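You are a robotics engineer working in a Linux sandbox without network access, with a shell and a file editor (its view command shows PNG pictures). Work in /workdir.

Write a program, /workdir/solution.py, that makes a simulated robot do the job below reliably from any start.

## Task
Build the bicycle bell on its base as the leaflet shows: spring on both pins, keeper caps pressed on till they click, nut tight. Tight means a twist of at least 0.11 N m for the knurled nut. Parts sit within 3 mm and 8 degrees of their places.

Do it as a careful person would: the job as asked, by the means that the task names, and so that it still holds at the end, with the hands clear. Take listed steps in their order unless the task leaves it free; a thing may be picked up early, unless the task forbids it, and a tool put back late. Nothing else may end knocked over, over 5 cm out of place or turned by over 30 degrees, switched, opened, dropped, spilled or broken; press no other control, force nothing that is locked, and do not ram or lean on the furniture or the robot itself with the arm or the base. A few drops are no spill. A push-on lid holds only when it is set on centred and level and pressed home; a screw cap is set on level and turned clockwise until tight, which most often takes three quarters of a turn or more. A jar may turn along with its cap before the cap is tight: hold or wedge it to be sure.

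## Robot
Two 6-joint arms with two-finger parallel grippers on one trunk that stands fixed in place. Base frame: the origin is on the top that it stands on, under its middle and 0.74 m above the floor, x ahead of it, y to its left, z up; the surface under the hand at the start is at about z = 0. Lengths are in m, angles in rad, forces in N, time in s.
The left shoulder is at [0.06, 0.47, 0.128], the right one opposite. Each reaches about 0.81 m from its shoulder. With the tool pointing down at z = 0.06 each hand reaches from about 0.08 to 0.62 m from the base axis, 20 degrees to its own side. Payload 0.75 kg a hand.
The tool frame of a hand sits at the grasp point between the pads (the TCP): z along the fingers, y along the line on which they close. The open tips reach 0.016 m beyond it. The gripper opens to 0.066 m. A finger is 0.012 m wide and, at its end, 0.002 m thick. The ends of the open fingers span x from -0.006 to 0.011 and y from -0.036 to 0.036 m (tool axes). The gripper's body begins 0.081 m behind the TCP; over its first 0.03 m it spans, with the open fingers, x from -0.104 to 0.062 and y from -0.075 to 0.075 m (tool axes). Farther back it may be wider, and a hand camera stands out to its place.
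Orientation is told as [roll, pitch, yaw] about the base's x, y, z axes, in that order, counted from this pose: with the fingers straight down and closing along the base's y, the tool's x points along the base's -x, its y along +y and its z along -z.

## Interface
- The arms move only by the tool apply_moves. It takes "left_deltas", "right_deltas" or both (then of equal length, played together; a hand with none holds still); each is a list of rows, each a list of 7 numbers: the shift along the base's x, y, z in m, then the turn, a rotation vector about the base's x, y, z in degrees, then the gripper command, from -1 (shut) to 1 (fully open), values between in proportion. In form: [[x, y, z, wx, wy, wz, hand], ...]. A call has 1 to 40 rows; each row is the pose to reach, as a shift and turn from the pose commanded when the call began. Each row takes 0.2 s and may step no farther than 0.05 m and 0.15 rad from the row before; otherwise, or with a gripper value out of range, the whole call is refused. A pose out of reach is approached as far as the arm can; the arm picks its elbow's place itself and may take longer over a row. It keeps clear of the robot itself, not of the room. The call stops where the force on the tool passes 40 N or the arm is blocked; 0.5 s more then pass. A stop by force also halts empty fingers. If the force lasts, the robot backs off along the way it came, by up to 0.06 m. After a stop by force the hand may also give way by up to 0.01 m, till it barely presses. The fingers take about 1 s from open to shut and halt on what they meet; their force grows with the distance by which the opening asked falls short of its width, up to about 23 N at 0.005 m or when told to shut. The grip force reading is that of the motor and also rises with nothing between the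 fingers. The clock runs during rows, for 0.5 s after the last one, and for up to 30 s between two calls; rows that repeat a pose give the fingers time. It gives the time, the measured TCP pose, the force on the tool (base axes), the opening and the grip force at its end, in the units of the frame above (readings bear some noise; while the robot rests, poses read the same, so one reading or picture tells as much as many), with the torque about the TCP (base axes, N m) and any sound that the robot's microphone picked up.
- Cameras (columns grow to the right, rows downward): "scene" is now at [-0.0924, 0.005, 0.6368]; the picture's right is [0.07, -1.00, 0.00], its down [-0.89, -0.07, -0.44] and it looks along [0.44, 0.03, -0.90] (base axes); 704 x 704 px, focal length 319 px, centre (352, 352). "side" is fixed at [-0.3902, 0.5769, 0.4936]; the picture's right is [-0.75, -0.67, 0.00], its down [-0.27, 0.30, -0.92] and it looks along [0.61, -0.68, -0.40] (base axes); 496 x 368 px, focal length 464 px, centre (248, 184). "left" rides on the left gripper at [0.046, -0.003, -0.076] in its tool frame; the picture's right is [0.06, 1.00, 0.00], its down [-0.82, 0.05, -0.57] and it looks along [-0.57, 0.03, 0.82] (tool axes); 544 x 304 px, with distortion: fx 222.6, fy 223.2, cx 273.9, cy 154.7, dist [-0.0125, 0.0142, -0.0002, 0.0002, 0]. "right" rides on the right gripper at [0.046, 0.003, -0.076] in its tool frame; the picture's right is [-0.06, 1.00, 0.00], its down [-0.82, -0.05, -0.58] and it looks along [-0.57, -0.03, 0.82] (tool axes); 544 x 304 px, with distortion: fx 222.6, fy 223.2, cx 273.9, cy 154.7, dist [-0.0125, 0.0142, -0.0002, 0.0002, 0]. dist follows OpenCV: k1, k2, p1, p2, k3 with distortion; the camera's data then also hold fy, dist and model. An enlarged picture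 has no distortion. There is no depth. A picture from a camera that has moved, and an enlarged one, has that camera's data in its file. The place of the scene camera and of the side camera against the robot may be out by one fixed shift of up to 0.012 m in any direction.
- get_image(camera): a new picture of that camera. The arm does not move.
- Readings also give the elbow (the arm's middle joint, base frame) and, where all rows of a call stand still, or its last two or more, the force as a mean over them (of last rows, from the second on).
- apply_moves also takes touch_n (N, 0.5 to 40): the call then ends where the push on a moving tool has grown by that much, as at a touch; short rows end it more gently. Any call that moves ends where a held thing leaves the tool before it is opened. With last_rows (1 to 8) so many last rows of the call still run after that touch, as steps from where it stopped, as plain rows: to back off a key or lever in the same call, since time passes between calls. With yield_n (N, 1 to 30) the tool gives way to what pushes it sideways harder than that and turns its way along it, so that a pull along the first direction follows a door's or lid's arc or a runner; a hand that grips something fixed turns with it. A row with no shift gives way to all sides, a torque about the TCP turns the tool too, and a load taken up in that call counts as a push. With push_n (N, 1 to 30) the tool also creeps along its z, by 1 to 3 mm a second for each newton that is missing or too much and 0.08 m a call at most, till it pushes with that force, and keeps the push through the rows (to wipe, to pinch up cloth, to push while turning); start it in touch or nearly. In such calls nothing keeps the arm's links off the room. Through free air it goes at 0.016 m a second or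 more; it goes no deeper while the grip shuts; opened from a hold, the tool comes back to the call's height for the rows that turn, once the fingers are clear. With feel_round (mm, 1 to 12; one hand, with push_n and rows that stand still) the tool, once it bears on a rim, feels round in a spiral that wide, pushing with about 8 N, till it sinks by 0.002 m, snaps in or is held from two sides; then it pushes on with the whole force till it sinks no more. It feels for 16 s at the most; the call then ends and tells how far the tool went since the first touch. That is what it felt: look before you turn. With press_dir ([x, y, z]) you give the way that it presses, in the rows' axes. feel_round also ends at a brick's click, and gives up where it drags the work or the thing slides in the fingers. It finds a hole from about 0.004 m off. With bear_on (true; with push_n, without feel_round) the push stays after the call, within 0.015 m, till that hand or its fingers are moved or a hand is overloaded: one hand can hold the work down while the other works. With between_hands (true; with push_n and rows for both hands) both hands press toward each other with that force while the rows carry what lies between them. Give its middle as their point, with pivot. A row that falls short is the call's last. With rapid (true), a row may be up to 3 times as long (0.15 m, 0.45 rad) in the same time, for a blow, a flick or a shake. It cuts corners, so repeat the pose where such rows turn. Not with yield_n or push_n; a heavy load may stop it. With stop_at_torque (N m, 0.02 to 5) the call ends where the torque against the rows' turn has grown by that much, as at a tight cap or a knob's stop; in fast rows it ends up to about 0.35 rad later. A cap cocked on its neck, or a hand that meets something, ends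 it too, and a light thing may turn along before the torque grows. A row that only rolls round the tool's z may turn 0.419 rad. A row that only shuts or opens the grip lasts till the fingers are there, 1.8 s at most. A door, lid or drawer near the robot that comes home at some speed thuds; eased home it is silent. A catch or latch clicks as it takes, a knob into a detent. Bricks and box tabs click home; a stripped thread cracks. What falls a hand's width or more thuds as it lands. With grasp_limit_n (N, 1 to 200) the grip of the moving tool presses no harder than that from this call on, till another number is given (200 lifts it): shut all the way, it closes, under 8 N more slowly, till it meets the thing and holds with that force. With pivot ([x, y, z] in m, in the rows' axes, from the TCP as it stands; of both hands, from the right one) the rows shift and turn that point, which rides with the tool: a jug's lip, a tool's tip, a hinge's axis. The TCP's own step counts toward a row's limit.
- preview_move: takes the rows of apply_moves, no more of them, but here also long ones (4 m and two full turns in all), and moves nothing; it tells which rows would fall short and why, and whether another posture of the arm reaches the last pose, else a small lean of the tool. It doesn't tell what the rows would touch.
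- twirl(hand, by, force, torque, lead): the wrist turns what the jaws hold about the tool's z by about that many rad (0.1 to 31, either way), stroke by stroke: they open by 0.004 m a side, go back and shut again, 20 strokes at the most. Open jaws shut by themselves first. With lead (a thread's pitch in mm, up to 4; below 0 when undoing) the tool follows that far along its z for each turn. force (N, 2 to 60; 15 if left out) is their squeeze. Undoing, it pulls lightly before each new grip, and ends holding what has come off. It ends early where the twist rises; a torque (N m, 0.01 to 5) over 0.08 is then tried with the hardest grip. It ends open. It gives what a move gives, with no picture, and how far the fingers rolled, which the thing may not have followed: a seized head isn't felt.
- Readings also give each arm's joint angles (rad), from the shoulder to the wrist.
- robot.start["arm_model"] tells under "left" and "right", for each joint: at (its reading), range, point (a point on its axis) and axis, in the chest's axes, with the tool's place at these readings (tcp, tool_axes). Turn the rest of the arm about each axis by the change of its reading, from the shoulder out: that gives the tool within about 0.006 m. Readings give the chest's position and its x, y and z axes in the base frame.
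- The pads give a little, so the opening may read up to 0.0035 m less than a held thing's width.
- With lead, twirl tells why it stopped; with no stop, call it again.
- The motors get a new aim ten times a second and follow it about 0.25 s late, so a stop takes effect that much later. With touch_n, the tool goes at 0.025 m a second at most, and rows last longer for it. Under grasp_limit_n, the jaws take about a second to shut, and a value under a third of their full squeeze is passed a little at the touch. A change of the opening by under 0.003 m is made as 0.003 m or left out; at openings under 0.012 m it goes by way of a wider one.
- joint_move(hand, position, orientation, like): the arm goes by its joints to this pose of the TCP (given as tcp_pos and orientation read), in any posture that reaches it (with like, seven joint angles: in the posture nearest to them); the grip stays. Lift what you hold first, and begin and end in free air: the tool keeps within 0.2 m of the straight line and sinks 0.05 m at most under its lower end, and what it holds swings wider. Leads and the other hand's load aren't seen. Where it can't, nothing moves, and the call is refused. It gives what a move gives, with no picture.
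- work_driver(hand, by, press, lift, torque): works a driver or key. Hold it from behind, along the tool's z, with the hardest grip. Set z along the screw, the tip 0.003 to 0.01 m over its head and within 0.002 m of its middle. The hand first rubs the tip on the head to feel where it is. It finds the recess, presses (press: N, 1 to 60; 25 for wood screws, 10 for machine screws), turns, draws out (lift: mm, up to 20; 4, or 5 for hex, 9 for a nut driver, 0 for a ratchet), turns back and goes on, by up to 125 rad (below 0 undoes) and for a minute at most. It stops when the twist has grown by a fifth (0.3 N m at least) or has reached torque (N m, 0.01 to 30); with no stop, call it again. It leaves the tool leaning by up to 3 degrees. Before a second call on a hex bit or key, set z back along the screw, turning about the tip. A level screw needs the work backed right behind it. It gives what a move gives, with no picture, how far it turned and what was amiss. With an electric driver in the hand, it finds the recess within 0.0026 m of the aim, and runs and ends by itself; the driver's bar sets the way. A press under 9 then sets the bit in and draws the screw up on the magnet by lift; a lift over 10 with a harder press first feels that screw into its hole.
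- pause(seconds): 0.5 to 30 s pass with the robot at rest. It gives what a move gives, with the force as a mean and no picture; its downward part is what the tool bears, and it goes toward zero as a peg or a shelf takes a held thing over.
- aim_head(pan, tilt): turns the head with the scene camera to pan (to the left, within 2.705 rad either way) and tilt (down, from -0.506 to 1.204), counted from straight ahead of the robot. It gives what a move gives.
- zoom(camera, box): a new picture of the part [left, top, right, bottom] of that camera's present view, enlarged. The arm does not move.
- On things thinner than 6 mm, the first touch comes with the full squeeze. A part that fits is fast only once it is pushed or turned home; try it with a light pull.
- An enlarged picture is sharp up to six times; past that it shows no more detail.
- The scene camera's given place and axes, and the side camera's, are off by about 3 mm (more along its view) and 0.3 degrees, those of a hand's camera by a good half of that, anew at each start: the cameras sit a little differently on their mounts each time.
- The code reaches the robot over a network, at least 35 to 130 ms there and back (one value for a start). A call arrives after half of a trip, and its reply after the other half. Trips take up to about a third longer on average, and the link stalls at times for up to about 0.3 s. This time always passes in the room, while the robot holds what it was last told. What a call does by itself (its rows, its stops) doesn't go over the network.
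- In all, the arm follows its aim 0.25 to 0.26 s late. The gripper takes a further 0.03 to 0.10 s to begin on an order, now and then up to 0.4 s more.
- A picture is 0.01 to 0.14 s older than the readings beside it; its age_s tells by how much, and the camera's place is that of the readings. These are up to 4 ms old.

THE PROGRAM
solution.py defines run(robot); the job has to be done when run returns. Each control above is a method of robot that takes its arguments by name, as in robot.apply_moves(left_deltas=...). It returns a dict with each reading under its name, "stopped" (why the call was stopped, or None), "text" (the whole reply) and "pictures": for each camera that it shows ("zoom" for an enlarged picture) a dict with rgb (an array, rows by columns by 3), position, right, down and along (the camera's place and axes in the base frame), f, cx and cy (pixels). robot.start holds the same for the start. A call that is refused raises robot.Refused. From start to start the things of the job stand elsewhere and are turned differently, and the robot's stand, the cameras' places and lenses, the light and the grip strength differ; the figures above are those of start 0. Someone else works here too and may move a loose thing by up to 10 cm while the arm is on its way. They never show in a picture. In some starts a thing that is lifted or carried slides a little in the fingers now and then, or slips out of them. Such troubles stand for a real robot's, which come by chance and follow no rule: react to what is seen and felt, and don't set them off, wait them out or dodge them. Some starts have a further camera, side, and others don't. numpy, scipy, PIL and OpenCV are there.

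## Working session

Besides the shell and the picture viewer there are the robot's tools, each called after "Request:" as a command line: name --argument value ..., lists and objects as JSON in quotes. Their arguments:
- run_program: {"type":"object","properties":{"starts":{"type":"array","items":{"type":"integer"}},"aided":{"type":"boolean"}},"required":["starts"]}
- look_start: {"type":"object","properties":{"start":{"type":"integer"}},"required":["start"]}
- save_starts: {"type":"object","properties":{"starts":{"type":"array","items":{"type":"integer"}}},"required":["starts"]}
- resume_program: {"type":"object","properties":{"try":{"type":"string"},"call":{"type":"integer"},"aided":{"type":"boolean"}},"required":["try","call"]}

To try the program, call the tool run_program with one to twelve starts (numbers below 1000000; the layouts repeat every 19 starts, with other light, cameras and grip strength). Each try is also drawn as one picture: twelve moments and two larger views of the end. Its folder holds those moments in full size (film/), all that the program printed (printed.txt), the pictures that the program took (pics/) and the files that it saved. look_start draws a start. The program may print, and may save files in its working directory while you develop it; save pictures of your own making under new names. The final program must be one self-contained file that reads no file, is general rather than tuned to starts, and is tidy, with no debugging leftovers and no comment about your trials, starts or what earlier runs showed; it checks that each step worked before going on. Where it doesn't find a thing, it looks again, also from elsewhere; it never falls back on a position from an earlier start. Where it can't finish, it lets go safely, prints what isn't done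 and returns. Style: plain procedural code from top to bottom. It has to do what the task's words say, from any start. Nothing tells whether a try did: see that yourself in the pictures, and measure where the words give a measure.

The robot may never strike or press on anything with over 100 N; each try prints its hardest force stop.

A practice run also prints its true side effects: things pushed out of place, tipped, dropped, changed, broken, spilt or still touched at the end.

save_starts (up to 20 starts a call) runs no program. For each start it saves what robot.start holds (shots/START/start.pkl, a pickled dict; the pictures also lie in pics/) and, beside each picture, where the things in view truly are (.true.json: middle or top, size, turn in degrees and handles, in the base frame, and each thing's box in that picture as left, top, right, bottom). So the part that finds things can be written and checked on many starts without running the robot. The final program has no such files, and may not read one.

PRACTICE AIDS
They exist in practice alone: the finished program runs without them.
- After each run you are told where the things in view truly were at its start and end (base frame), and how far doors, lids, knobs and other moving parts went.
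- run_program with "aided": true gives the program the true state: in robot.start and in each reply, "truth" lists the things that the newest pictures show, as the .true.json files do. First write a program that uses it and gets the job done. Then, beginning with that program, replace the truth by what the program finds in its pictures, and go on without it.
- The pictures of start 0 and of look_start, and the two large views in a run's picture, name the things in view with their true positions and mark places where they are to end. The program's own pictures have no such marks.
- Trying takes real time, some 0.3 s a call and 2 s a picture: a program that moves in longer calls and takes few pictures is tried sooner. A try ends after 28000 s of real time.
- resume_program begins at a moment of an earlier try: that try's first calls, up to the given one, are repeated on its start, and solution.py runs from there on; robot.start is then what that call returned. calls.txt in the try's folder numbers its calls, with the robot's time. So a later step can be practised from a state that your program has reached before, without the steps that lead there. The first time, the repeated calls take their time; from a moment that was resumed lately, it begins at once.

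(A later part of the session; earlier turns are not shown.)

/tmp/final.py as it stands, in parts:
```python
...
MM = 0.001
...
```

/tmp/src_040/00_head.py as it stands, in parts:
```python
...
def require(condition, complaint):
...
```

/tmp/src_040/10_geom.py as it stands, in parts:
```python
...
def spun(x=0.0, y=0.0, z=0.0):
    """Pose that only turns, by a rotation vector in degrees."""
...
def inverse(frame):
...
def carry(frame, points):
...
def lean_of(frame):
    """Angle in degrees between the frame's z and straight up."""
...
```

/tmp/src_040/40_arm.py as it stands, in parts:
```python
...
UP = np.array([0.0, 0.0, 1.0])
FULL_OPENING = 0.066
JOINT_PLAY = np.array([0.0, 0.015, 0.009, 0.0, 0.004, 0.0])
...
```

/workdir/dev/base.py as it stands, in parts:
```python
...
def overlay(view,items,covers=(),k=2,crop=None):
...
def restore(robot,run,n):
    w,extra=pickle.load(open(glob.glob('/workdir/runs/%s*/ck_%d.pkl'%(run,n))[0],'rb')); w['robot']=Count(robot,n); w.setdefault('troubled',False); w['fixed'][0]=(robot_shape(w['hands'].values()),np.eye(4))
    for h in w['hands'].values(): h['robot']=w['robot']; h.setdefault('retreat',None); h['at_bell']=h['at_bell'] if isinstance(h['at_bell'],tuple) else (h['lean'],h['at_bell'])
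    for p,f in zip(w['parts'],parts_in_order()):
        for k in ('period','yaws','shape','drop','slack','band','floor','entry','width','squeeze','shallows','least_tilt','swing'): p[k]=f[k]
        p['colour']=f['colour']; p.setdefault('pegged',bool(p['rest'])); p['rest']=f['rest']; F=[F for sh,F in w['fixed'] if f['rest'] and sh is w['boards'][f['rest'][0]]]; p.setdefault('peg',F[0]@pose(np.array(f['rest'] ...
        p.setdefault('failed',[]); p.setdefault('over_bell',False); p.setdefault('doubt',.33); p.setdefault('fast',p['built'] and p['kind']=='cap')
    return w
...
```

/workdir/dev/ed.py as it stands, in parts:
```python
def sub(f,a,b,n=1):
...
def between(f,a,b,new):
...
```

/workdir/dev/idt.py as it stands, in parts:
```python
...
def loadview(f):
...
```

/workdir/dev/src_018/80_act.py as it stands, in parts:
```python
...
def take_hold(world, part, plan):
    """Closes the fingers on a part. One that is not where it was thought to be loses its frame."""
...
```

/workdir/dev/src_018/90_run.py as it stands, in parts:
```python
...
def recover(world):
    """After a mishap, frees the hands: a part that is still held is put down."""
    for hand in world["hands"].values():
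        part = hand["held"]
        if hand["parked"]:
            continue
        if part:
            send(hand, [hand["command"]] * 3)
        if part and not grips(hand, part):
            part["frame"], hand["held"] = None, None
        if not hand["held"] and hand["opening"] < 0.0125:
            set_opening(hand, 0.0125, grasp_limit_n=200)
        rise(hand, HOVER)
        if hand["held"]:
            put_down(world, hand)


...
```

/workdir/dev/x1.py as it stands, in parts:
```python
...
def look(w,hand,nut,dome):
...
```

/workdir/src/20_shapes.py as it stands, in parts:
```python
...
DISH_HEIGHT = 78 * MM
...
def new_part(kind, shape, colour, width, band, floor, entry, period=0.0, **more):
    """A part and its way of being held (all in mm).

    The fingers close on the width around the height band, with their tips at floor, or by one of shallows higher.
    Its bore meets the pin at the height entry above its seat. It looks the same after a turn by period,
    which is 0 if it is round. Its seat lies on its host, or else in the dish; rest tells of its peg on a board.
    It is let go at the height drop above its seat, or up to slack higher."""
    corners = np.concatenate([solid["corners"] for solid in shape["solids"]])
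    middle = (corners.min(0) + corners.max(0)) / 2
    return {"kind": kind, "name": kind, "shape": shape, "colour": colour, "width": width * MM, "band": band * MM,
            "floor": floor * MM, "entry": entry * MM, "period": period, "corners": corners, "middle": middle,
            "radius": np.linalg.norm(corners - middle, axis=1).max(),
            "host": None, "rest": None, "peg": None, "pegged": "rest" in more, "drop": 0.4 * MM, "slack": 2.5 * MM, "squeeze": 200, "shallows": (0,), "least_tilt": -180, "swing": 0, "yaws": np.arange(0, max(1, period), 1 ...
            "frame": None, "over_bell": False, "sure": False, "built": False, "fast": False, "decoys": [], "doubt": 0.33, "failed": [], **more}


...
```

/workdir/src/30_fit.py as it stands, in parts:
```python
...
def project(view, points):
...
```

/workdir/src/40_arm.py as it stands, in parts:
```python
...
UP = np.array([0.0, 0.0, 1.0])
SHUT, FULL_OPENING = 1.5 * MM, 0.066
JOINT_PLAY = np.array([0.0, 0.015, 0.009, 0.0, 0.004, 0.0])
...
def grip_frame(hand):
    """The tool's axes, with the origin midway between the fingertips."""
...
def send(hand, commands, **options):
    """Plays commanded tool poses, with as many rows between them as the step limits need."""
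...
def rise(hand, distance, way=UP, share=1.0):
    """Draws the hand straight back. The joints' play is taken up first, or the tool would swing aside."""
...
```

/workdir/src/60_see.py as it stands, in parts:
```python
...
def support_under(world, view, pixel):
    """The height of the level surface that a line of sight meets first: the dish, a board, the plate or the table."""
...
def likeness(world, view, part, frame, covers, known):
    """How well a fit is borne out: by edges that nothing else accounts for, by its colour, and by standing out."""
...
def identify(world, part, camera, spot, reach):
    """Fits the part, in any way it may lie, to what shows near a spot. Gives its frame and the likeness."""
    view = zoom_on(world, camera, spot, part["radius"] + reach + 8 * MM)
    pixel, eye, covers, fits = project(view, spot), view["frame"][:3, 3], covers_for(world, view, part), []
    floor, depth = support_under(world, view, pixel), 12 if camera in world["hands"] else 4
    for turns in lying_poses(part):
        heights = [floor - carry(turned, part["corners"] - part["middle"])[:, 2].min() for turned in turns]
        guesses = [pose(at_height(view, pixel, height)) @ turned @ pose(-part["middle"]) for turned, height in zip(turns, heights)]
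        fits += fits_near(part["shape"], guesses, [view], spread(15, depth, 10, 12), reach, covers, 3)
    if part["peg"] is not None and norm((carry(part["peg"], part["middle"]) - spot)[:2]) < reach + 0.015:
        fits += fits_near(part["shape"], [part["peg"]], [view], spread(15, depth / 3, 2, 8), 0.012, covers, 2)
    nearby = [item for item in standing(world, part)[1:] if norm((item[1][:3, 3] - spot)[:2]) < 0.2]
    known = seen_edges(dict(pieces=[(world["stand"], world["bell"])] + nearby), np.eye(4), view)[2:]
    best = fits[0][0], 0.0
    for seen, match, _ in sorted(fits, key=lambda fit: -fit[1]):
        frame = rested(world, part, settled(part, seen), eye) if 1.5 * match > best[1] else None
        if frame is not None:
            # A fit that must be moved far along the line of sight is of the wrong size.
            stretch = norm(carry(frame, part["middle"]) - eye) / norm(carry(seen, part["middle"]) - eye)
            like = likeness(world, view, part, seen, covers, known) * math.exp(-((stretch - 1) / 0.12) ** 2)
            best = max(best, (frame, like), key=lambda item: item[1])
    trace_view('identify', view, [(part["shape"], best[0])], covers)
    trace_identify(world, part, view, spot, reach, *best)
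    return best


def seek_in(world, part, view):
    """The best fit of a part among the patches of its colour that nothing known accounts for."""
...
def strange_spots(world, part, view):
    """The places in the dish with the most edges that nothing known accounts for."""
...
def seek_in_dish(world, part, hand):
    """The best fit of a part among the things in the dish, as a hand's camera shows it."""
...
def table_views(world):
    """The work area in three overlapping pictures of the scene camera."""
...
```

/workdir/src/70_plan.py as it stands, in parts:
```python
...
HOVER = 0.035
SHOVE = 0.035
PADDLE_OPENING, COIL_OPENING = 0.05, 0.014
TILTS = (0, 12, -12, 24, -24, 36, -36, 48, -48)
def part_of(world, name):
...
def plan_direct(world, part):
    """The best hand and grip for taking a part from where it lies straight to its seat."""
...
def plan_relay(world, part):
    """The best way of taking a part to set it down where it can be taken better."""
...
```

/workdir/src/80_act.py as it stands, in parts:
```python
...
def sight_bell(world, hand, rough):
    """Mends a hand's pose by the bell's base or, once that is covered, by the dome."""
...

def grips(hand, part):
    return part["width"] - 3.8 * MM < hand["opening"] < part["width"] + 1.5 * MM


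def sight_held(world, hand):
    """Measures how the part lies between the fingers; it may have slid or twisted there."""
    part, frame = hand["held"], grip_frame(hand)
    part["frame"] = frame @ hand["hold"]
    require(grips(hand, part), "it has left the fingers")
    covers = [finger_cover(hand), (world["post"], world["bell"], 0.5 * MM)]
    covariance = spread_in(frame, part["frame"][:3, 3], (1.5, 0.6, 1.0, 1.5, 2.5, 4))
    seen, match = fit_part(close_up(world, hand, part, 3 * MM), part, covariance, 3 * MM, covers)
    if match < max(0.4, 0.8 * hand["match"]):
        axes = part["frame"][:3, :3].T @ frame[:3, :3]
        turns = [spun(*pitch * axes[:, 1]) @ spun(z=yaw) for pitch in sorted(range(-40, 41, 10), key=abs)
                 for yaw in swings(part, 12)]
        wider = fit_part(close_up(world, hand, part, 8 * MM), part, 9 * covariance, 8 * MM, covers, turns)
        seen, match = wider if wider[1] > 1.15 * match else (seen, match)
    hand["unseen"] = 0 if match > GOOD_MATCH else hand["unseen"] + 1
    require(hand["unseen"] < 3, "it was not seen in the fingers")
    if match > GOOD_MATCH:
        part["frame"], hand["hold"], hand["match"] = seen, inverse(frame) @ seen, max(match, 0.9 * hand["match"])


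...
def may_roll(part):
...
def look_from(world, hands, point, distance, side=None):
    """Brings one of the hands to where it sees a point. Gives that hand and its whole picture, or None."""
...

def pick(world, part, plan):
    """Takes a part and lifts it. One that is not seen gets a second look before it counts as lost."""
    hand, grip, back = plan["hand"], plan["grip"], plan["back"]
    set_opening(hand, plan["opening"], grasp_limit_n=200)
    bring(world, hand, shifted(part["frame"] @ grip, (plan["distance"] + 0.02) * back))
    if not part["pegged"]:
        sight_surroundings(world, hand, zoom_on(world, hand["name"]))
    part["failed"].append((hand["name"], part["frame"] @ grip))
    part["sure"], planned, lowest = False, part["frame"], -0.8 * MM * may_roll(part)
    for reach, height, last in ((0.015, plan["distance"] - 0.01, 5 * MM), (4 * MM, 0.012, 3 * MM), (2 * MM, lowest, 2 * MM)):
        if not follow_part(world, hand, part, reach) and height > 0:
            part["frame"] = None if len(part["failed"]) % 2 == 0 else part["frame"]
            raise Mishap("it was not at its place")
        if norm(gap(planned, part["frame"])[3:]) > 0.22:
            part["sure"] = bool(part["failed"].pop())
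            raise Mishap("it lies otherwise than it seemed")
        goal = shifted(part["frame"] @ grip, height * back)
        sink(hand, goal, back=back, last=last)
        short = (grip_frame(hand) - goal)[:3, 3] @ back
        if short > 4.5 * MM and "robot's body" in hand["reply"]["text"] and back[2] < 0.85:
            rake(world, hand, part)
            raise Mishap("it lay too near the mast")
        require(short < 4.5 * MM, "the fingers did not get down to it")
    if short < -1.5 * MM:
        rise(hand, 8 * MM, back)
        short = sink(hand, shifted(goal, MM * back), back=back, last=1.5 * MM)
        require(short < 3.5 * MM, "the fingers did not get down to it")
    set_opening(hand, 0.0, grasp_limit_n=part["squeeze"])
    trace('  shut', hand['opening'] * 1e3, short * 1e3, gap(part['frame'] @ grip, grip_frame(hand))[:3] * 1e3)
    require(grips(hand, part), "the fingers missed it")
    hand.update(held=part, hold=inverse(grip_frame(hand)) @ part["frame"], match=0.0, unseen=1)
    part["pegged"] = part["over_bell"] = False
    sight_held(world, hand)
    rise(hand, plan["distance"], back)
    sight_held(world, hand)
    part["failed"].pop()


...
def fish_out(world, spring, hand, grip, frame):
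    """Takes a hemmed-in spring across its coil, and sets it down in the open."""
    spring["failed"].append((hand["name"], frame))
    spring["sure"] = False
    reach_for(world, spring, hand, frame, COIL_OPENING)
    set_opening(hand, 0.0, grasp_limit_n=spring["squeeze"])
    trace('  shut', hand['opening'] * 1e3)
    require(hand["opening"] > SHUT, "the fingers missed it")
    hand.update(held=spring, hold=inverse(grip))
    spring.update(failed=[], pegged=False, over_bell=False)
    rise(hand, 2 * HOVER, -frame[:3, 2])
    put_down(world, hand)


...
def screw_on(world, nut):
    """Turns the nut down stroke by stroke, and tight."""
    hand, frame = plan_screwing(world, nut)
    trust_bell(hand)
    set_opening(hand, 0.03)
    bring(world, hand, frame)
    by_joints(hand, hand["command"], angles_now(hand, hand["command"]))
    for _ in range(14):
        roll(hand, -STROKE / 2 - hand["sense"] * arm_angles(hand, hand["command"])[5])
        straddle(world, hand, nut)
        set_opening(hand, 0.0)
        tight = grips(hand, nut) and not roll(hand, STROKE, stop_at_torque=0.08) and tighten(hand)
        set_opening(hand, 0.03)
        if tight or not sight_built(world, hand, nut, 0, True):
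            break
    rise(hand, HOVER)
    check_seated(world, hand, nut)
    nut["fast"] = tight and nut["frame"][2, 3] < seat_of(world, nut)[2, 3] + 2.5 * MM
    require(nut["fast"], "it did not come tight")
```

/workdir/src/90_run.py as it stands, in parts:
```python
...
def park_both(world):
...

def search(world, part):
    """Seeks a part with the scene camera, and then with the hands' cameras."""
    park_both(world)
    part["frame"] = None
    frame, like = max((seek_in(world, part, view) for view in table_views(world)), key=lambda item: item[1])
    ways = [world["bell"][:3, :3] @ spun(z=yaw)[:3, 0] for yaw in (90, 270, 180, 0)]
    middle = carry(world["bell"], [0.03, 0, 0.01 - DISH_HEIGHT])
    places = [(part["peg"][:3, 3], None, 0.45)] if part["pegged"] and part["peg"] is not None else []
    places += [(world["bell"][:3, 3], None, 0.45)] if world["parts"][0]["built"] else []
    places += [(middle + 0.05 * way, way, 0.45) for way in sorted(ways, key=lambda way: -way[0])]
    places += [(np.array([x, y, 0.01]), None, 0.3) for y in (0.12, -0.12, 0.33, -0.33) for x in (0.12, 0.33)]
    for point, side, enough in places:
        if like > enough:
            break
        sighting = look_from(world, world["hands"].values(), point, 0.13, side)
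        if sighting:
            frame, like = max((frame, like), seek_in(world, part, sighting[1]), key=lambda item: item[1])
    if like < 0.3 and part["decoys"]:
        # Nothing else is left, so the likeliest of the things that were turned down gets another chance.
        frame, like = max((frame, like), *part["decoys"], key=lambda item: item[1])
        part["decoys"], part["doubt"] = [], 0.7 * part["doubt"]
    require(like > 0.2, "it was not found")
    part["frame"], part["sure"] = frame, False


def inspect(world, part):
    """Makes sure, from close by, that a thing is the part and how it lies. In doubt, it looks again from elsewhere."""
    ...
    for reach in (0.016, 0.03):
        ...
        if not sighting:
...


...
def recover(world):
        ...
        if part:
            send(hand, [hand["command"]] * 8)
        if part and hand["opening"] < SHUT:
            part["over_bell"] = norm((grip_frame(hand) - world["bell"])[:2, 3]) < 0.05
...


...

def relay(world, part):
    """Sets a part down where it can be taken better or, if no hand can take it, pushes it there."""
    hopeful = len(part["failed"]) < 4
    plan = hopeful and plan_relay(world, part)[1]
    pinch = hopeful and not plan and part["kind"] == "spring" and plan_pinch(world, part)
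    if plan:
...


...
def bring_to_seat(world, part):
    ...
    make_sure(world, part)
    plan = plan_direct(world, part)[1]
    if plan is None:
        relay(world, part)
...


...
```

```bash
cd /workdir; cat > /tmp/t2.py <<'EOF'
exec(open('/workdir/dev/base.py').read())
exec(open('/workdir/dev/idt.py').read().split("def run_world")[0].split('import os')[1])
class R: start={}; Refused=None
ims=[]
for run,ck,vn,name in (('042_start4',728,114,'spring'),('041_start18',205,53,'spring')):
    w=restore(R,run,ck); p=part_of(w,name); view=loadview('/workdir/runs/%s/v/%03d.pkl'%(run,vn)); p['frame']=None
    d=pickle.load(open('/workdir/runs/%s/v/%03d.pkl'%(run,vn),'rb'))
    # put the view into the true frame
    view['frame']=w['bell']@inverse(d['frames'][0])@view['frame']
    h=w['hands'][view['camera']]; G=w['bell']@inverse(d['frames'][0])@d['covers'][0][1]
    h.update(opening=.066,read=G,offset=np.zeros(3),lean=np.eye(3),tips=np.zeros(3),held=None)
    zoom_on=lambda *a,**k:view
    t0=time.time(); S=strange_spots(w,p,view); print(np.array(S),time.time()-t0)
    im=view['rgb'].copy()
    for s in S: cv2.circle(im,np.round(project(view,s)).astype(int),5,(255,255,0),2)
    for s in S:
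        F,l=identify(w,p,view['camera'],s,.004+.4*p['radius']); print(F[:3,3],lean_of(F),l,time.time()-t0)
        if l>.2: im=overlay(dict(view,rgb=im),[(p['shape'],F)],k=1)
    ims.append(im)
cv2.imwrite('/tmp/m.png',np.hstack(ims)[...,::-1])
EOF
python /tmp/t2.py
```

```text
[[ 0.251 -0.109  0.084]
 [ 0.257 -0.124  0.084]
 [ 0.272 -0.15   0.084]] 0.04852795600891113
[ 0.25  -0.107  0.081] 0.614439355967089 0.7915785686680914 0.5912559032440186
[ 0.251 -0.112  0.081] 7.691283086106526 0.08065746784400658 1.4167909622192383
[ 0.276 -0.16   0.009] 52.34314894051008 0.036831743478550026 1.7071175575256348
[[0.153 0.076 0.084]
 [0.154 0.062 0.084]
 [0.168 0.079 0.084]] 0.04408669471740723
[0.16  0.065 0.003] 50.43783059647348 0.06882201799169574 0.3271157741546631
[0.152 0.068 0.088] 43.03522033759029 0.3444578029503214 0.8276650905609131
[0.165 0.075 0.003] 0.0 0.0 1.0028321743011475
```

View /tmp/m.png

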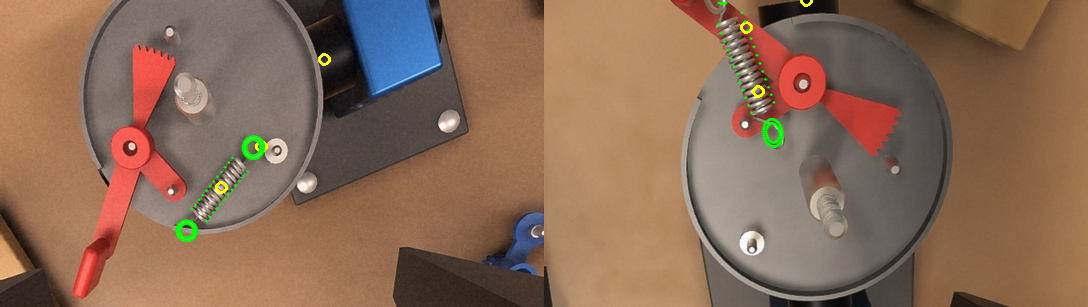

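```bash
cd /workdir; cat > /tmp/e3.py <<'EOF'
exec(open('/workdir/dev/ed.py').read())
sub('60_see.py','''    floor, depth = support_under(world, view, pixel), 12 if camera in world["hands"] else 4
''','''    floor = DISH_HEIGHT if spot[2] > DISH_HEIGHT else support_under(world, view, pixel)
    depth = 12 if camera in world["hands"] else 4
''')
between('90_run.py','def search(','def inspect','''def search_dish(world, part, side):
    """Seeks a part in the dish with a hand's camera. Gives its frame and the likeness."""
    sighting = look_from(world, world["hands"].values(), world["bell"][:3, 3], 0.08, side)
    if not sighting or part_of(world, "dome")["built"]:
        return None, 0.0
    sight_bell(world, sighting[0], True)
    return seek_in_dish(world, part, sighting[0])


def search_near(world, part, point, side):
    sighting = look_from(world, world["hands"].values(), point, 0.13, side)
    return seek_in(world, part, sighting[1]) if sighting else (None, 0.0)


def search(world, part):
    """Seeks a part with the scene camera, and then with the hands' cameras."""
    park_both(world)
    part["frame"] = None
    frame, like = max((seek_in(world, part, view) for view in table_views(world)), key=lambda item: item[1])
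    ways = sorted((world["bell"][:3, :3] @ spun(z=yaw)[:3, 0] for yaw in (90, 270, 180, 0)), key=lambda way: -way[0])
    middle, carried = carry(world["bell"], [0.03, 0, 0.01 - DISH_HEIGHT]), part["carried"]
    looks = [(0.45, search_near, part["peg"][:3, 3], None)] if part["pegged"] and part["peg"] is not None else []
    looks += [(0.7, search_dish, None)] * carried
    looks += [(0.45, search_near, middle + 0.05 * way, way) for way in ways]
    looks += [(0.45, search_dish, way) for way in ways[::3]] * carried
    looks += [(0.3, search_near, np.array([x, y, 0.01]), None) for y in (0.12, -0.12, 0.33, -0.33) for x in (0.12, 0.33)]
    for enough, look, *where in looks:
        if like < enough:
            frame, like = max((frame, like), look(world, part, *where), key=lambda item: item[1])
    if like < 0.3 and part["decoys"]:
        # Nothing else is left, so the likeliest of the things that were turned down gets another chance.
        frame, like = max((frame, like), *part["decoys"], key=lambda item: item[1])
        part["decoys"], part["doubt"] = [], 0.7 * part["doubt"]
    require(like > 0.2, "it was not found")
    part["frame"], part["sure"] = frame, False


''')
sub('20_shapes.py','"over_bell": False,','"carried": False, "over_bell": False,')
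sub('80_act.py','''    part["pegged"] = part["over_bell"] = False
''','''    part.update(pegged=False, over_bell=False, carried=True)
''')
sub('80_act.py','''spring.update(failed=[], pegged=False, over_bell=False)''','''spring.update(failed=[], pegged=False, over_bell=False, carried=True)''')
sub('90_run.py','''    hopeful = len(part["failed"]) < 4
    plan = hopeful and plan_relay(world, part)[1]
''','''    hopeful = len(part["failed"]) < 4 + may_roll(part)
    plan = hopeful and not slippery(part) and plan_relay(world, part)[1]
''')
sub('90_run.py','''def relay(world, part):''','''def slippery(part):
    """Whether it is the loose spring, and taking it by its ends has failed more than once."""
    return may_roll(part) and len(part["failed"]) > 1


def relay(world, part):''')
sub('90_run.py','''    plan = plan_direct(world, part)[1]
    if plan is None:''','''    plan = None if slippery(part) else plan_direct(world, part)[1]
    if plan is None:''')
s=open('/workdir/dev/base.py').read()
s=s.replace("p.setdefault('failed',[]);","p.setdefault('failed',[]); p.setdefault('carried',True);")
open('/workdir/dev/base.py','w').write(s)
EOF
python /tmp/e3.py; python /tmp/t2.py | head -12; grep -n "carried" src/*.py | wc -l
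```

```text
[[ 0.251 -0.109  0.084]
 [ 0.257 -0.124  0.084]
 [ 0.272 -0.15   0.084]] 0.05099177360534668
[ 0.25  -0.107  0.081] 0.614439355967089 0.7915785686680914 0.5860002040863037
[ 0.251 -0.112  0.081] 7.691283086106526 0.08065746784400658 1.4072394371032715
[ 0.27  -0.151  0.092] 80.32628174111733 0.03965412679982571 2.1151530742645264
[[0.153 0.076 0.084]
 [0.154 0.062 0.084]
 [0.168 0.079 0.084]] 0.04317164421081543
[0.152 0.068 0.088] 40.31216274945426 0.4250908548294973 0.5057423114776611
[0.152 0.068 0.088] 43.03522033759029 0.3444578029503214 0.9949843883514404
[0.177 0.078 0.085] 88.17660185524936 0.011978214082257325 1.2919292449951172
6
```

```bash
cd /workdir; cat > /tmp/e4.py <<'EOF'
exec(open('/workdir/dev/ed.py').read())
sub('40_arm.py','SHUT, FULL_OPENING = 1.5 * MM, 0.066','FULL_OPENING = 0.066')
sub('80_act.py','''def grips(hand, part):
    return part["width"] - 3.8 * MM < hand["opening"] < part["width"] + 1.5 * MM''','''def grips(hand, width):
    """Whether the fingers have shut on something of this width."""
    return width - 3.8 * MM < hand["opening"] < width + 1.5 * MM''')
sub('80_act.py','require(grips(hand, part), "it has left the fingers")','require(grips(hand, hand["span"]), "it has left the fingers")')
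sub('80_act.py','''    require(grips(hand, part), "the fingers missed it")
    hand.update(held=part, hold=inverse(grip_frame(hand)) @ part["frame"], match=0.0, unseen=1)
    part.update(pegged=False, over_bell=False, carried=True)
''','''    take_hold(hand, part, part["width"], inverse(grip_frame(hand)) @ part["frame"])
''')
sub('80_act.py','''    require(hand["opening"] > SHUT, "the fingers missed it")
    hand.update(held=spring, hold=inverse(grip))
    spring.update(failed=[], pegged=False, over_bell=False, carried=True)
    rise(hand, 2 * HOVER, -frame[:3, 2])
''','''    take_hold(hand, spring, COIL_WIDTH, inverse(grip))
    rise(hand, 2 * HOVER, -frame[:3, 2])
    spring["failed"] = []
''')
sub('80_act.py','''def pick(world, part, plan):''','''def take_hold(hand, part, span, hold):
    """Notes that the fingers hold a part across a span, with the part at the frame hold in their own frame."""
    require(grips(hand, span), "the fingers missed it")
    hand.update(held=part, span=span, hold=hold, match=0.0, unseen=1)
    part.update(pegged=False, over_bell=False, carried=True)


def pick(world, part, plan):''')
sub('80_act.py','grips(hand, nut) and','grips(hand, nut["width"]) and')
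sub('80_act.py','''            part["sure"] = bool(part["failed"].pop())
''','''            part["sure"], part["failed"] = True, part["failed"][:-1]
''')
sub('90_run.py','''            send(hand, [hand["command"]] * 8)
        if part and hand["opening"] < SHUT:''','''            send(hand, [hand["command"]] * 3)
        if part and not grips(hand, hand["span"]):''')
sub('70_plan.py','PADDLE_OPENING, COIL_OPENING = 0.05, 0.014','PADDLE_OPENING = 0.05\nCOIL_WIDTH, COIL_OPENING = 5.8 * MM, 0.014')
EOF
python /tmp/e4.py; grep -n "grips(\|SHUT" src/*.py; cp dev/stub.py solution.py; cat solution.py; python dev/build.py /tmp/b.py | tail -12; rm -rf /tmp/src_043; cp -r src /tmp/src_043; df -h /workdir | tail -1
```

```text
src/80_act.py:106:def grips(hand, width):
src/80_act.py:115:    require(grips(hand, hand["span"]), "it has left the fingers")
src/80_act.py:232:    require(grips(hand, span), "the fingers missed it")
src/80_act.py:581:        tight = grips(hand, nut["width"]) and not roll(hand, STROKE, stop_at_torque=0.08) and tighten(hand)
src/90_run.py:150:        if part and not grips(hand, hand["span"]):
exec(open('/workdir/dev/base.py').read())
def run(robot): dev_run(robot)
shadow in sink {'askew', 'play'}
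shadow in rise {'moved', 'play'}
shadow in zoom_on {'high', 'low'}
shadow in lying_poses {'lean'}
shadow in reach_cost {'rise'}
shadow in plan_seat {'rise', 'seat'}
shadow in plan_direct {'grips'}
shadow in plan_press {'lean'}
shadow in plan_shove {'lean'}
shadow in sight_surroundings {'twist'}
shadow in sight_bell {'seat'}
lines 2683 long 26
/dev/vda        252G   18G   64G  22% /
```

Request:
run_program --starts '[100,101,102,103,104,105,106,107,108,109,110,111]' --aided true

```text
start 100: the program ran to its end; ended at 1279 s after 1211 calls; force stops 0; side effects: none; picture: runs/043_start100/film.png
truly, at the start (base frame, m): thumb lever middle [0.162, 0.212, 0.032], turned -88.0 degrees; return spring middle [0.172, 0.115, 0.025], turned -88.0 degrees; step gear middle [0.074, 0.217, 0.027], turned -88.0 degrees; bell rotor middle [0.136, 0.037, 0.014], turned -72.0 degrees; striker ring middle [0.18, -0.198, 0.025], turned -55.0 degrees; striker ring middle [0.211, -0.243, 0.025], turned -55.0 degrees; bell dome middle [0.35, -0.207, 0.032], turned -140.0 degrees; keeper cap middle [0.24, -0.284, 0.024], turned -55.0 degrees; keeper cap middle [0.265, -0.321, 0.024], turned -55.0 degrees; knurled nut middle [0.133, -0.02, 0.007], turned 89.0 degrees; dome board middle [0.265, -0.224, 0.013], turned -55.0 degrees; leaflet middle [0.547, 0.124, 0.133], turned -90.0 degrees; gear board middle [0.126, 0.163, 0.016], turned -88.0 degrees
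truly, at the end (base frame, m): thumb lever middle [0.211, 0.07, 0.087], turned -87.0 degrees; step gear middle [0.241, 0.04, 0.082], turned -90.0 degrees; bell rotor middle [0.22, 0.04, 0.091], turned 90.0 degrees; bell dome middle [0.22, 0.04, 0.106], turned 39.0 degrees; knurled nut middle [0.22, 0.04, 0.13], turned 19.0 degrees; dome board middle [0.265, -0.223, 0.013], turned -55.0 degrees; gear board middle [0.128, 0.162, 0.016], turned -89.0 degrees; stock pack middle [0.622, -0.52, 0.03], turned -98.0 degrees
Trouble with the lever: stopped in row 2 (left hand): the held thing left the tool; the commanded pose is now the measured one
Trouble with the nut: stopped in row 2 (left hand): the held thing left the tool; the commanded pose is now the measured one
Trouble with the nut: it lay too near the mast
The bell is built.
time 1149

start 101: the program ran to its end; ended at 1015 s after 1014 calls; force stops 0; side effects: none; picture: runs/043_start101/film.png
truly, at the start (base frame, m): thumb lever middle [0.273, 0.304, 0.032], turned -57.0 degrees; return spring middle [0.332, 0.227, 0.025], turned -57.0 degrees; step gear middle [0.195, 0.262, 0.027], turned -57.0 degrees; bell rotor middle [0.256, 0.119, 0.027], turned -111.0 degrees; striker ring middle [0.197, -0.189, 0.025], turned -78.0 degrees; striker ring middle [0.209, -0.242, 0.025], turned -78.0 degrees; bell dome middle [0.411, -0.034, 0.018], turned 180.0 degrees; keeper cap middle [0.22, -0.291, 0.024], turned -78.0 degrees; keeper cap middle [0.229, -0.335, 0.024], turned -78.0 degrees; knurled nut middle [0.144, 0.004, 0.007], turned 24.0 degrees; gear board middle [0.267, 0.244, 0.016], turned -57.0 degrees; dome board middle [0.266, -0.245, 0.013], turned -78.0 degrees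; leaflet middle [0.592, 0.067, 0.133], turned -85.0 degrees
truly, at the end (base frame, m): thumb lever middle [0.261, 0.07, 0.087], turned -88.0 degrees; step gear middle [0.291, 0.04, 0.082], turned -89.0 degrees; bell rotor middle [0.27, 0.04, 0.091], turned -87.0 degrees; striker ring middle [0.271, 0.019, 0.093], turned 162.0 degrees; striker ring middle [0.269, 0.06, 0.093], turned 159.0 degrees; bell dome middle [0.27, 0.04, 0.106], turned -169.0 degrees; keeper cap middle [0.271, 0.019, 0.1], turned 149.0 degrees; keeper cap middle [0.269, 0.06, 0.1], turned 168.0 degrees; knurled nut middle [0.27, 0.04, 0.13], turned 105.0 degrees; gear board middle [0.268, 0.243, 0.016], turned -57.0 degrees; dome board middle [0.267, -0.243, 0.013], turned -79.0 degrees
The bell is built.
time 938

start 102: the program ran to its end; ended at 1549 s after 913 calls; force stops 0; side effects: none; picture: runs/043_start102/film.png
truly, at the start (base frame, m): thumb lever middle [0.114, 0.264, 0.032], turned -81.0 degrees; return spring middle [0.137, 0.169, 0.025], turned -81.0 degrees; step gear middle [0.026, 0.257, 0.027], turned -81.0 degrees; bell rotor middle [0.104, -0.004, 0.013], turned 136.0 degrees; striker ring middle [0.148, -0.084, 0.025], turned -90.0 degrees; striker ring middle [0.148, -0.139, 0.025], turned -90.0 degrees; bell dome middle [0.242, -0.298, 0.018], turned -157.0 degrees; knurled nut middle [0.131, -0.299, 0.007], turned 143.0 degrees; dome board middle [0.203, -0.153, 0.013], turned -90.0 degrees; leaflet middle [0.425, 0.22, 0.133], turned -80.0 degrees; gear board middle [0.084, 0.211, 0.016], turned -81.0 degrees
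truly, at the end (base frame, m): thumb lever middle [0.161, 0.121, 0.087], turned -91.0 degrees; return spring middle [0.189, 0.074, 0.084], turned -48.0 degrees; step gear middle [0.026, 0.257, 0.027], turned -81.0 degrees; bell rotor middle [0.104, -0.004, 0.013], turned 136.0 degrees; striker ring middle [0.148, -0.084, 0.025], turned -90.0 degrees; striker ring middle [0.148, -0.139, 0.025], turned -90.0 degrees; bell dome middle [0.242, -0.298, 0.018], turned -157.0 degrees; keeper cap middle [0.148, -0.189, 0.024], turned -90.0 degrees; keeper cap middle [0.149, -0.234, 0.024], turned -90.0 degrees; knurled nut middle [0.131, -0.299, 0.007], turned 143.0 degrees; leaflet middle [0.425, 0.22, 0.133], turned -80.0 degrees; stock pack middle [0.572, -0.47, 0.03], turned -98.0 degrees; dome board middle [0.203, -0.153, 0.013], turned -90.0 degrees; gear board middle [0.084, 0.211, 0.016], turned -81.0 degrees
Trouble with the spring: stopped in row 9 (left hand): the held thing left the tool; the commanded pose is now the measured one
Trouble with the spring: what was taken for it is something else
Trouble with the spring: what was taken for it is something else
Trouble with the spring: what was taken for it is something else
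Trouble with the spring: what was taken for it is something else
Trouble with the spring: what was taken for it is something else
Trouble with the spring: what was taken for it is something else
Trouble with the spring: what was taken for it is something else
Trouble with the spring: what was taken for it is something else
Trouble with the spring: the stand was not seen
Trouble with the spring: the base was not seen
Trouble with the spring: the stand was not seen
Trouble with the spring: what was taken for it is something else
Trouble with the spring: the stand was not seen
Trouble with the spring: what was taken for it is something else
Trouble with the spring: the stand was not seen
Trouble with the spring: what was taken for it is something else
Trouble with the spring: the stand was not seen
Trouble with the spring: what was taken for it is something else
Trouble with the spring: the stand was not seen
Trouble with the spring: what was taken for it is something else
Trouble with the spring: the stand was not seen
Trouble with the spring: what was taken for it is something else
Trouble with the spring: the stand was not seen
Not done: spring, gear, rotor, first ring, second ring, first cap, second cap, dome, nut
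time 1334

start 103: the program ran to its end; ended at 1208 s after 1154 calls; force stops 0; side effects: none; picture: runs/043_start103/film.png
truly, at the start (base frame, m): thumb lever middle [0.206, -0.214, 0.032], turned 86.0 degrees; step gear middle [0.293, -0.227, 0.027], turned 86.0 degrees; bell rotor middle [0.312, -0.09, 0.027], turned 136.0 degrees; striker ring middle [0.239, 0.114, 0.025], turned 75.0 degrees; striker ring middle [0.253, 0.167, 0.025], turned 75.0 degrees; bell dome middle [0.343, 0.182, 0.018], turned -159.0 degrees; keeper cap middle [0.266, 0.215, 0.024], turned 75.0 degrees; keeper cap middle [0.278, 0.259, 0.024], turned 75.0 degrees; knurled nut middle [0.066, -0.037, 0.007], turned -174.0 degrees; gear board middle [0.247, -0.169, 0.016], turned 86.0 degrees; dome board middle [0.204, 0.196, 0.013], turned 75.0 degrees
truly, at the end (base frame, m): thumb lever middle [0.139, -0.07, 0.087], turned 88.0 degrees; step gear middle [0.109, -0.04, 0.082], turned 90.0 degrees; bell rotor middle [0.13, -0.04, 0.091], turned 88.0 degrees; striker ring middle [0.131, -0.019, 0.093], turned 42.0 degrees; striker ring middle [0.13, -0.06, 0.093], turned -162.0 degrees; bell dome middle [0.13, -0.04, 0.106], turned -90.0 degrees; keeper cap middle [0.131, -0.019, 0.1], turned 44.0 degrees; keeper cap middle [0.13, -0.061, 0.1], turned -176.0 degrees; knurled nut middle [0.13, -0.04, 0.13], turned -70.0 degrees; dome board middle [0.204, 0.196, 0.013], turned 75.0 degrees; gear board middle [0.247, -0.169, 0.016], turned 87.0 degrees
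Trouble with the nut: it lay too near the mast
Trouble with the nut: it lay too near the mast
The bell is built.
time 1081

start 104: the program ran to its end; ended at 1220 s after 1231 calls; force stops 0; side effects: none; picture: runs/043_start104/film.png
truly, at the start (base frame, m): thumb lever middle [0.264, 0.142, 0.032], turned -120.0 degrees; return spring middle [0.221, 0.054, 0.025], turned -120.0 degrees; step gear middle [0.192, 0.192, 0.027], turned -120.0 degrees; bell rotor middle [0.327, 0.068, 0.008], turned 86.0 degrees; striker ring middle [0.276, -0.223, 0.025], turned -84.0 degrees; striker ring middle [0.281, -0.278, 0.025], turned -84.0 degrees; bell dome middle [0.413, -0.062, 0.018], turned 169.0 degrees; keeper cap middle [0.286, -0.327, 0.024], turned -84.0 degrees; keeper cap middle [0.291, -0.372, 0.024], turned -84.0 degrees; knurled nut middle [0.174, -0.291, 0.007], turned -175.0 degrees; dome board middle [0.338, -0.287, 0.013], turned -84.0 degrees; leaflet middle [0.603, -0.092, 0.133], turned -96.0 degrees
truly, at the end (base frame, m): thumb lever middle [0.261, -0.03, 0.087], turned -88.0 degrees; return spring middle [0.251, -0.061, 0.081], turned 86.0 degrees; step gear middle [0.29, -0.06, 0.082], turned -91.0 degrees; bell rotor middle [0.27, -0.06, 0.091], turned 91.0 degrees; bell dome middle [0.27, -0.06, 0.106], turned 59.0 degrees; knurled nut middle [0.27, -0.06, 0.13], turned -162.0 degrees; dome board middle [0.338, -0.287, 0.013], turned -84.0 degrees; gear board middle [0.208, 0.12, 0.016], turned -120.0 degrees
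Trouble with the dome: stopped in row 2 (right hand): the held thing left the tool; the commanded pose is now the measured one
Trouble with the nut: stopped in row 1 (right hand): the held thing left the tool; the commanded pose is now the measured one
Trouble with the nut: stopped in row 1 (right hand): the held thing left the tool; the commanded pose is now the measured one
Trouble with the nut: stopped in row 1 (right hand): the held thing left the tool; the commanded pose is now the measured one
The bell is built.
time 1074

start 105: the program ran to its end; ended at 1075 s after 1035 calls; force stops 0; side effects: none; picture: runs/043_start105/film.png
truly, at the start (base frame, m): thumb lever middle [0.206, 0.221, 0.032], turned -91.0 degrees; return spring middle [0.21, 0.124, 0.025], turned -91.0 degrees; step gear middle [0.118, 0.231, 0.027], turned -91.0 degrees; bell rotor middle [0.143, -0.084, 0.013], turned -92.0 degrees; striker ring middle [0.223, -0.127, 0.025], turned -74.0 degrees; striker ring middle [0.238, -0.18, 0.025], turned -74.0 degrees; bell dome middle [0.188, -0.311, 0.018], turned -26.0 degrees; keeper cap middle [0.252, -0.228, 0.024], turned -74.0 degrees; keeper cap middle [0.264, -0.271, 0.024], turned -74.0 degrees; knurled nut middle [0.305, -0.258, 0.021], turned 52.0 degrees; gear board middle [0.166, 0.175, 0.016], turned -91.0 degrees; dome board middle [0.295, -0.179, 0.013], turned -74.0 degrees; leaflet middle [0.615, 0.006, 0.133], turned -104.0 degrees
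truly, at the end (base frame, m): thumb lever middle [0.261, 0.071, 0.087], turned -92.0 degrees; step gear middle [0.29, 0.04, 0.082], turned -89.0 degrees; bell rotor middle [0.27, 0.04, 0.091], turned -92.0 degrees; bell dome middle [0.27, 0.04, 0.106], turned -174.0 degrees; knurled nut middle [0.27, 0.04, 0.13], turned -29.0 degrees; dome board middle [0.295, -0.179, 0.013], turned -74.0 degrees; gear board middle [0.166, 0.175, 0.016], turned -91.0 degrees
The bell is built.
time 938

start 106: the program ran to its end; ended at 1279 s after 1178 calls; force stops 0; side effects: none; picture: runs/043_start106/film.png
truly, at the start (base frame, m): thumb lever middle [0.226, 0.254, 0.032], turned -76.0 degrees; return spring middle [0.256, 0.161, 0.025], turned -76.0 degrees; step gear middle [0.138, 0.239, 0.027], turned -76.0 degrees; bell rotor middle [0.392, 0.085, 0.013], turned -22.0 degrees; striker ring middle [0.233, -0.105, 0.025], turned -77.0 degrees; striker ring middle [0.246, -0.159, 0.025], turned -77.0 degrees; bell dome middle [0.355, -0.198, 0.032], turned 57.0 degrees; keeper cap middle [0.257, -0.207, 0.024], turned -77.0 degrees; keeper cap middle [0.267, -0.251, 0.024], turned -77.0 degrees; knurled nut middle [0.26, -0.317, 0.007], turned -36.0 degrees; gear board middle [0.2, 0.198, 0.016], turned -76.0 degrees; dome board middle [0.303, -0.161, 0.013], turned -77.0 degrees; leaflet middle [0.648, -0.009, 0.133], turned -95.0 degrees
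truly, at the end (base frame, m): thumb lever middle [0.311, 0.121, 0.087], turned -93.0 degrees; step gear middle [0.341, 0.09, 0.082], turned -90.0 degrees; bell rotor middle [0.32, 0.09, 0.091], turned 90.0 degrees; striker ring middle [0.321, 0.069, 0.093], turned -75.0 degrees; striker ring middle [0.321, 0.111, 0.093], turned -45.0 degrees; bell dome middle [0.32, 0.089, 0.106], turned -76.0 degrees; keeper cap middle [0.32, 0.069, 0.1], turned 158.0 degrees; keeper cap middle [0.32, 0.111, 0.1], turned 124.0 degrees; knurled nut middle [0.32, 0.09, 0.13], turned -126.0 degrees; gear board middle [0.201, 0.198, 0.016], turned -76.0 degrees; dome board middle [0.303, -0.161, 0.013], turned -77.0 degrees
Trouble with the second ring: the stand was not seen
Trouble with the second ring: it was not at its place
Trouble with the second ring: what was taken for it is something else
The bell is built.
time 1095

start 107: the program ran to its end; ended at 935 s after 758 calls; force stops 0; side effects: none; picture: runs/043_start107/film.png
truly, at the start (base frame, m): thumb lever middle [0.359, 0.171, 0.032], turned -129.0 degrees; return spring middle [0.303, 0.091, 0.025], turned -129.0 degrees; step gear middle [0.295, 0.233, 0.027], turned -129.0 degrees; bell rotor middle [0.213, -0.084, 0.013], turned -10.0 degrees; striker ring middle [0.15, -0.198, 0.025], turned -98.0 degrees; striker ring middle [0.142, -0.253, 0.025], turned -98.0 degrees; bell dome middle [0.296, -0.203, 0.027], turned -61.0 degrees; keeper cap middle [0.135, -0.302, 0.024], turned -98.0 degrees; keeper cap middle [0.129, -0.347, 0.024], turned -98.0 degrees; knurled nut middle [0.057, -0.221, 0.008], turned 39.0 degrees; gear board middle [0.3, 0.158, 0.016], turned -129.0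 degrees; dome board middle [0.195, -0.275, 0.013], turned -98.0 degrees; leaflet middle [0.62, -0.027, 0.133], turned -93.0 degrees
truly, at the end (base frame, m): thumb lever middle [0.26, 0.02, 0.087], turned -85.0 degrees; return spring middle [0.252, -0.011, 0.081], turned -94.0 degrees; step gear middle [0.291, -0.01, 0.082], turned -90.0 degrees; bell rotor middle [0.27, -0.01, 0.091], turned -86.0 degrees; striker ring middle [0.269, 0.011, 0.093], turned 139.0 degrees; striker ring middle [0.272, -0.031, 0.093], turned -57.0 degrees; bell dome middle [0.296, -0.203, 0.027], turned -61.0 degrees; keeper cap middle [0.243, -0.008, 0.084], turned -85.0 degrees; keeper cap middle [0.129, -0.347, 0.024], turned -98.0 degrees; knurled nut middle [0.057, -0.221, 0.008], turned 39.0 degrees; dome board middle [0.195, -0.275, 0.013], turned -98.0 degrees; gear board middle [0.3, 0.159, 0.016], turned -129.0 degrees
Trouble with the rotor: it was not at its place
Trouble with the rotor: what was taken for it is something else
Trouble with the first cap: it does not sit at its place
Trouble with the first cap: no hand can take it
Trouble with the first cap: no hand can take it
Trouble with the first cap: no hand can take it
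Trouble with the first cap: no hand can take it
Trouble with the first cap: no hand can take it
Trouble with the first cap: no hand can take it
Trouble with the first cap: no hand can take it
Trouble with the first cap: no hand can take it
Trouble with the first cap: no hand can take it
Trouble with the first cap: no hand can take it
Trouble with the first cap: no hand can take it
Trouble with the first cap: no hand can take it
Trouble with the first cap: no hand can take it
Trouble with the first cap: no hand can take it
Trouble with the first cap: no hand can take it
Trouble with the first cap: no hand can take it
Trouble with the first cap: no hand can take it
Trouble with the first cap: no hand can take it
Trouble with the first cap: no hand can take it
Trouble with the first cap: no hand can take it
Trouble with the first cap: no hand can take it
Trouble with the first cap: no hand can take it
Trouble with the first cap: no hand can take it
Not done: first cap, second cap, dome, nut
time 1003

start 108: the program ran to its end; ended at 1057 s after 1040 calls; force stops 0; side effects: none; picture: runs/043_start108/film.png
truly, at the start (base frame, m): thumb lever middle [0.291, 0.326, 0.032], turned -73.0 degrees; return spring middle [0.326, 0.235, 0.025], turned -73.0 degrees; step gear middle [0.204, 0.307, 0.027], turned -73.0 degrees; bell rotor middle [0.312, 0.038, 0.013], turned 13.0 degrees; striker ring middle [0.172, -0.151, 0.025], turned -106.0 degrees; striker ring middle [0.157, -0.204, 0.025], turned -106.0 degrees; bell dome middle [0.085, -0.141, 0.018], turned -3.0 degrees; keeper cap middle [0.143, -0.252, 0.024], turned -106.0 degrees; keeper cap middle [0.131, -0.295, 0.024], turned -106.0 degrees; knurled nut middle [0.348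, -0.022, 0.007], turned 128.0 degrees; gear board middle [0.268, 0.269, 0.016], turned -73.0 degrees; dome board middle [0.206, -0.233, 0.013], turned -106.0 degrees; leaflet middle [0.558, 0.01, 0.133], turned -105.0 degrees
truly, at the end (base frame, m): thumb lever middle [0.211, 0.07, 0.087], turned -90.0 degrees; step gear middle [0.24, 0.04, 0.082], turned -89.0 degrees; bell rotor middle [0.22, 0.04, 0.091], turned 94.0 degrees; striker ring middle [0.222, 0.018, 0.093], turned -83.0 degrees; striker ring middle [0.218, 0.06, 0.093], turned 94.0 degrees; bell dome middle [0.22, 0.039, 0.106], turned -90.0 degrees; keeper cap middle [0.221, 0.019, 0.1], turned 124.0 degrees; keeper cap middle [0.219, 0.06, 0.1], turned 91.0 degrees; knurled nut middle [0.22, 0.04, 0.13], turned 28.0 degrees; gear board middle [0.269, 0.269, 0.016], turned -73.0 degrees; dome board middle [0.206, -0.233, 0.013], turned -106.0 degrees; stock pack middle [0.622, -0.52, 0.03], turned -98.0 degrees
Trouble with the dome: it was not at its place
Trouble with the dome: what was taken for it is something else
Trouble with the nut: stopped in row 1 (left hand): the held thing left the tool; the commanded pose is now the measured one
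The bell is built.
time 968

start 109: the program ran to its end; ended at 1057 s after 1035 calls; force stops 0; side effects: none; picture: runs/043_start109/film.png
truly, at the start (base frame, m): thumb lever middle [0.242, 0.199, 0.032], turned -54.0 degrees; return spring middle [0.304, 0.124, 0.025], turned -54.0 degrees; step gear middle [0.166, 0.154, 0.027], turned -54.0 degrees; bell rotor middle [0.204, -0.074, 0.013], turned 73.0 degrees; striker ring middle [0.206, -0.219, 0.025], turned -72.0 degrees; striker ring middle [0.223, -0.271, 0.025], turned -72.0 degrees; bell dome middle [0.378, -0.109, 0.021], turned -115.0 degrees; keeper cap middle [0.253, -0.362, 0.024], turned -72.0 degrees; knurled nut middle [0.242, -0.427, 0.007], turned 101.0 degrees; gear board middle [0.238, 0.139, 0.016], turned -54.0 degrees; dome board middle [0.28, -0.268, 0.013], turned -72.0 degrees; leaflet middle [0.575, -0.08, 0.133], turned -97.0 degrees
truly, at the end (base frame, m): thumb lever middle [0.311, 0.02, 0.087], turned -90.0 degrees; return spring middle [0.301, -0.01, 0.081], turned 86.0 degrees; step gear middle [0.341, -0.01, 0.082], turned -90.0 degrees; bell rotor middle [0.32, -0.01, 0.091], turned 89.0 degrees; striker ring middle [0.32, -0.031, 0.093], turned -23.0 degrees; striker ring middle [0.321, 0.011, 0.093], turned 106.0 degrees; bell dome middle [0.32, -0.011, 0.106], turned 110.0 degrees; keeper cap middle [0.32, -0.031, 0.1], turned -29.0 degrees; keeper cap middle [0.321, 0.011, 0.1], turned 168.0 degrees; knurled nut middle [0.32, -0.01, 0.13], turned -72.0 degrees; dome board middle [0.281, -0.267, 0.013], turned -72.0 degrees; gear board middle [0.238, 0.139, 0.016], turned -55.0 degrees
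The bell is built.
time 962

start 110: the program ran to its end; ended at 1441 s after 1470 calls; force stops 0; side effects: none; picture: runs/043_start110/film.png
truly, at the start (base frame, m): thumb lever middle [0.382, 0.352, 0.032], turned -90.0 degrees; return spring middle [0.388, 0.255, 0.025], turned -90.0 degrees; step gear middle [0.294, 0.36, 0.027], turned -90.0 degrees; bell rotor middle [0.198, 0.298, 0.013], turned 67.0 degrees; striker ring middle [0.137, -0.14, 0.025], turned -68.0 degrees; striker ring middle [0.158, -0.191, 0.025], turned -68.0 degrees; bell dome middle [0.284, -0.313, 0.018], turned 30.0 degrees; keeper cap middle [0.177, -0.237, 0.024], turned -68.0 degrees; keeper cap middle [0.194, -0.279, 0.024], turned -68.0 degrees; knurled nut middle [0.345, -0.034, 0.007], turned 125.0 degrees; gear board middle [0.344, 0.305, 0.016], turned -90.0 degrees; dome board middle [0.215, -0.184, 0.013], turned -68.0 degrees; leaflet middle [0.61, 0.091, 0.133], turned -100.0 degrees
truly, at the end (base frame, m): thumb lever middle [0.312, 0.121, 0.087], turned -94.0 degrees; step gear middle [0.341, 0.09, 0.082], turned -90.0 degrees; bell rotor middle [0.32, 0.09, 0.091], turned -92.0 degrees; striker ring middle [0.322, 0.111, 0.093], turned 118.0 degrees; striker ring middle [0.319, 0.069, 0.093], turned 134.0 degrees; bell dome middle [0.32, 0.09, 0.106], turned -128.0 degrees; keeper cap middle [0.321, 0.111, 0.1], turned 133.0 degrees; keeper cap middle [0.319, 0.069, 0.1], turned 150.0 degrees; knurled nut middle [0.32, 0.09, 0.13], turned -139.0 degrees; gear board middle [0.344, 0.304, 0.016], turned -90.0 degrees; dome board middle [0.215, -0.184, 0.013], turned -68.0 degrees
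Trouble with the lever: it does not go onto its pin
Trouble with the dome: stopped in row 1 (right hand): the held thing left the tool; the commanded pose is now the measured one
The bell is built.
time 1199

start 111: the program ran to its end; ended at 981 s after 1014 calls; force stops 0; side effects: none; picture: runs/043_start111/film.png
truly, at the start (base frame, m): thumb lever middle [0.246, 0.211, 0.032], turned -73.0 degrees; return spring middle [0.281, 0.12, 0.025], turned -73.0 degrees; step gear middle [0.159, 0.193, 0.027], turned -73.0 degrees; bell rotor middle [0.135, -0.067, 0.013], turned 154.0 degrees; striker ring middle [0.208, -0.17, 0.025], turned -78.0 degrees; striker ring middle [0.22, -0.224, 0.025], turned -78.0 degrees; bell dome middle [0.082, -0.146, 0.018], turned -90.0 degrees; keeper cap middle [0.24, -0.317, 0.024], turned -78.0 degrees; knurled nut middle [0.187, -0.408, 0.007], turned 100.0 degrees; dome board middle [0.277, -0.227, 0.013], turned -78.0 degrees; gear board middle [0.223, 0.155, 0.016], turned -73.0 degrees; leaflet middle [0.551, -0.099, 0.133], turned -77.0 degrees
truly, at the end (base frame, m): thumb lever middle [0.211, 0.021, 0.087], turned -92.0 degrees; return spring middle [0.201, -0.011, 0.081], turned -94.0 degrees; step gear middle [0.24, -0.01, 0.082], turned -89.0 degrees; bell rotor middle [0.22, -0.01, 0.091], turned -89.0 degrees; striker ring middle [0.22, -0.03, 0.093], turned -26.0 degrees; striker ring middle [0.22, 0.011, 0.093], turned -30.0 degrees; bell dome middle [0.22, -0.011, 0.106], turned -138.0 degrees; keeper cap middle [0.22, 0.011, 0.1], turned -30.0 degrees; knurled nut middle [0.22, -0.01, 0.13], turned 125.0 degrees; dome board middle [0.277, -0.227, 0.013], turned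 -78.0 degrees; gear board middle [0.223, 0.155, 0.016], turned -73.0 degrees; stock pack middle [0.622, -0.57, 0.03], turned -98.0 degrees
The bell is built.
time 964
```

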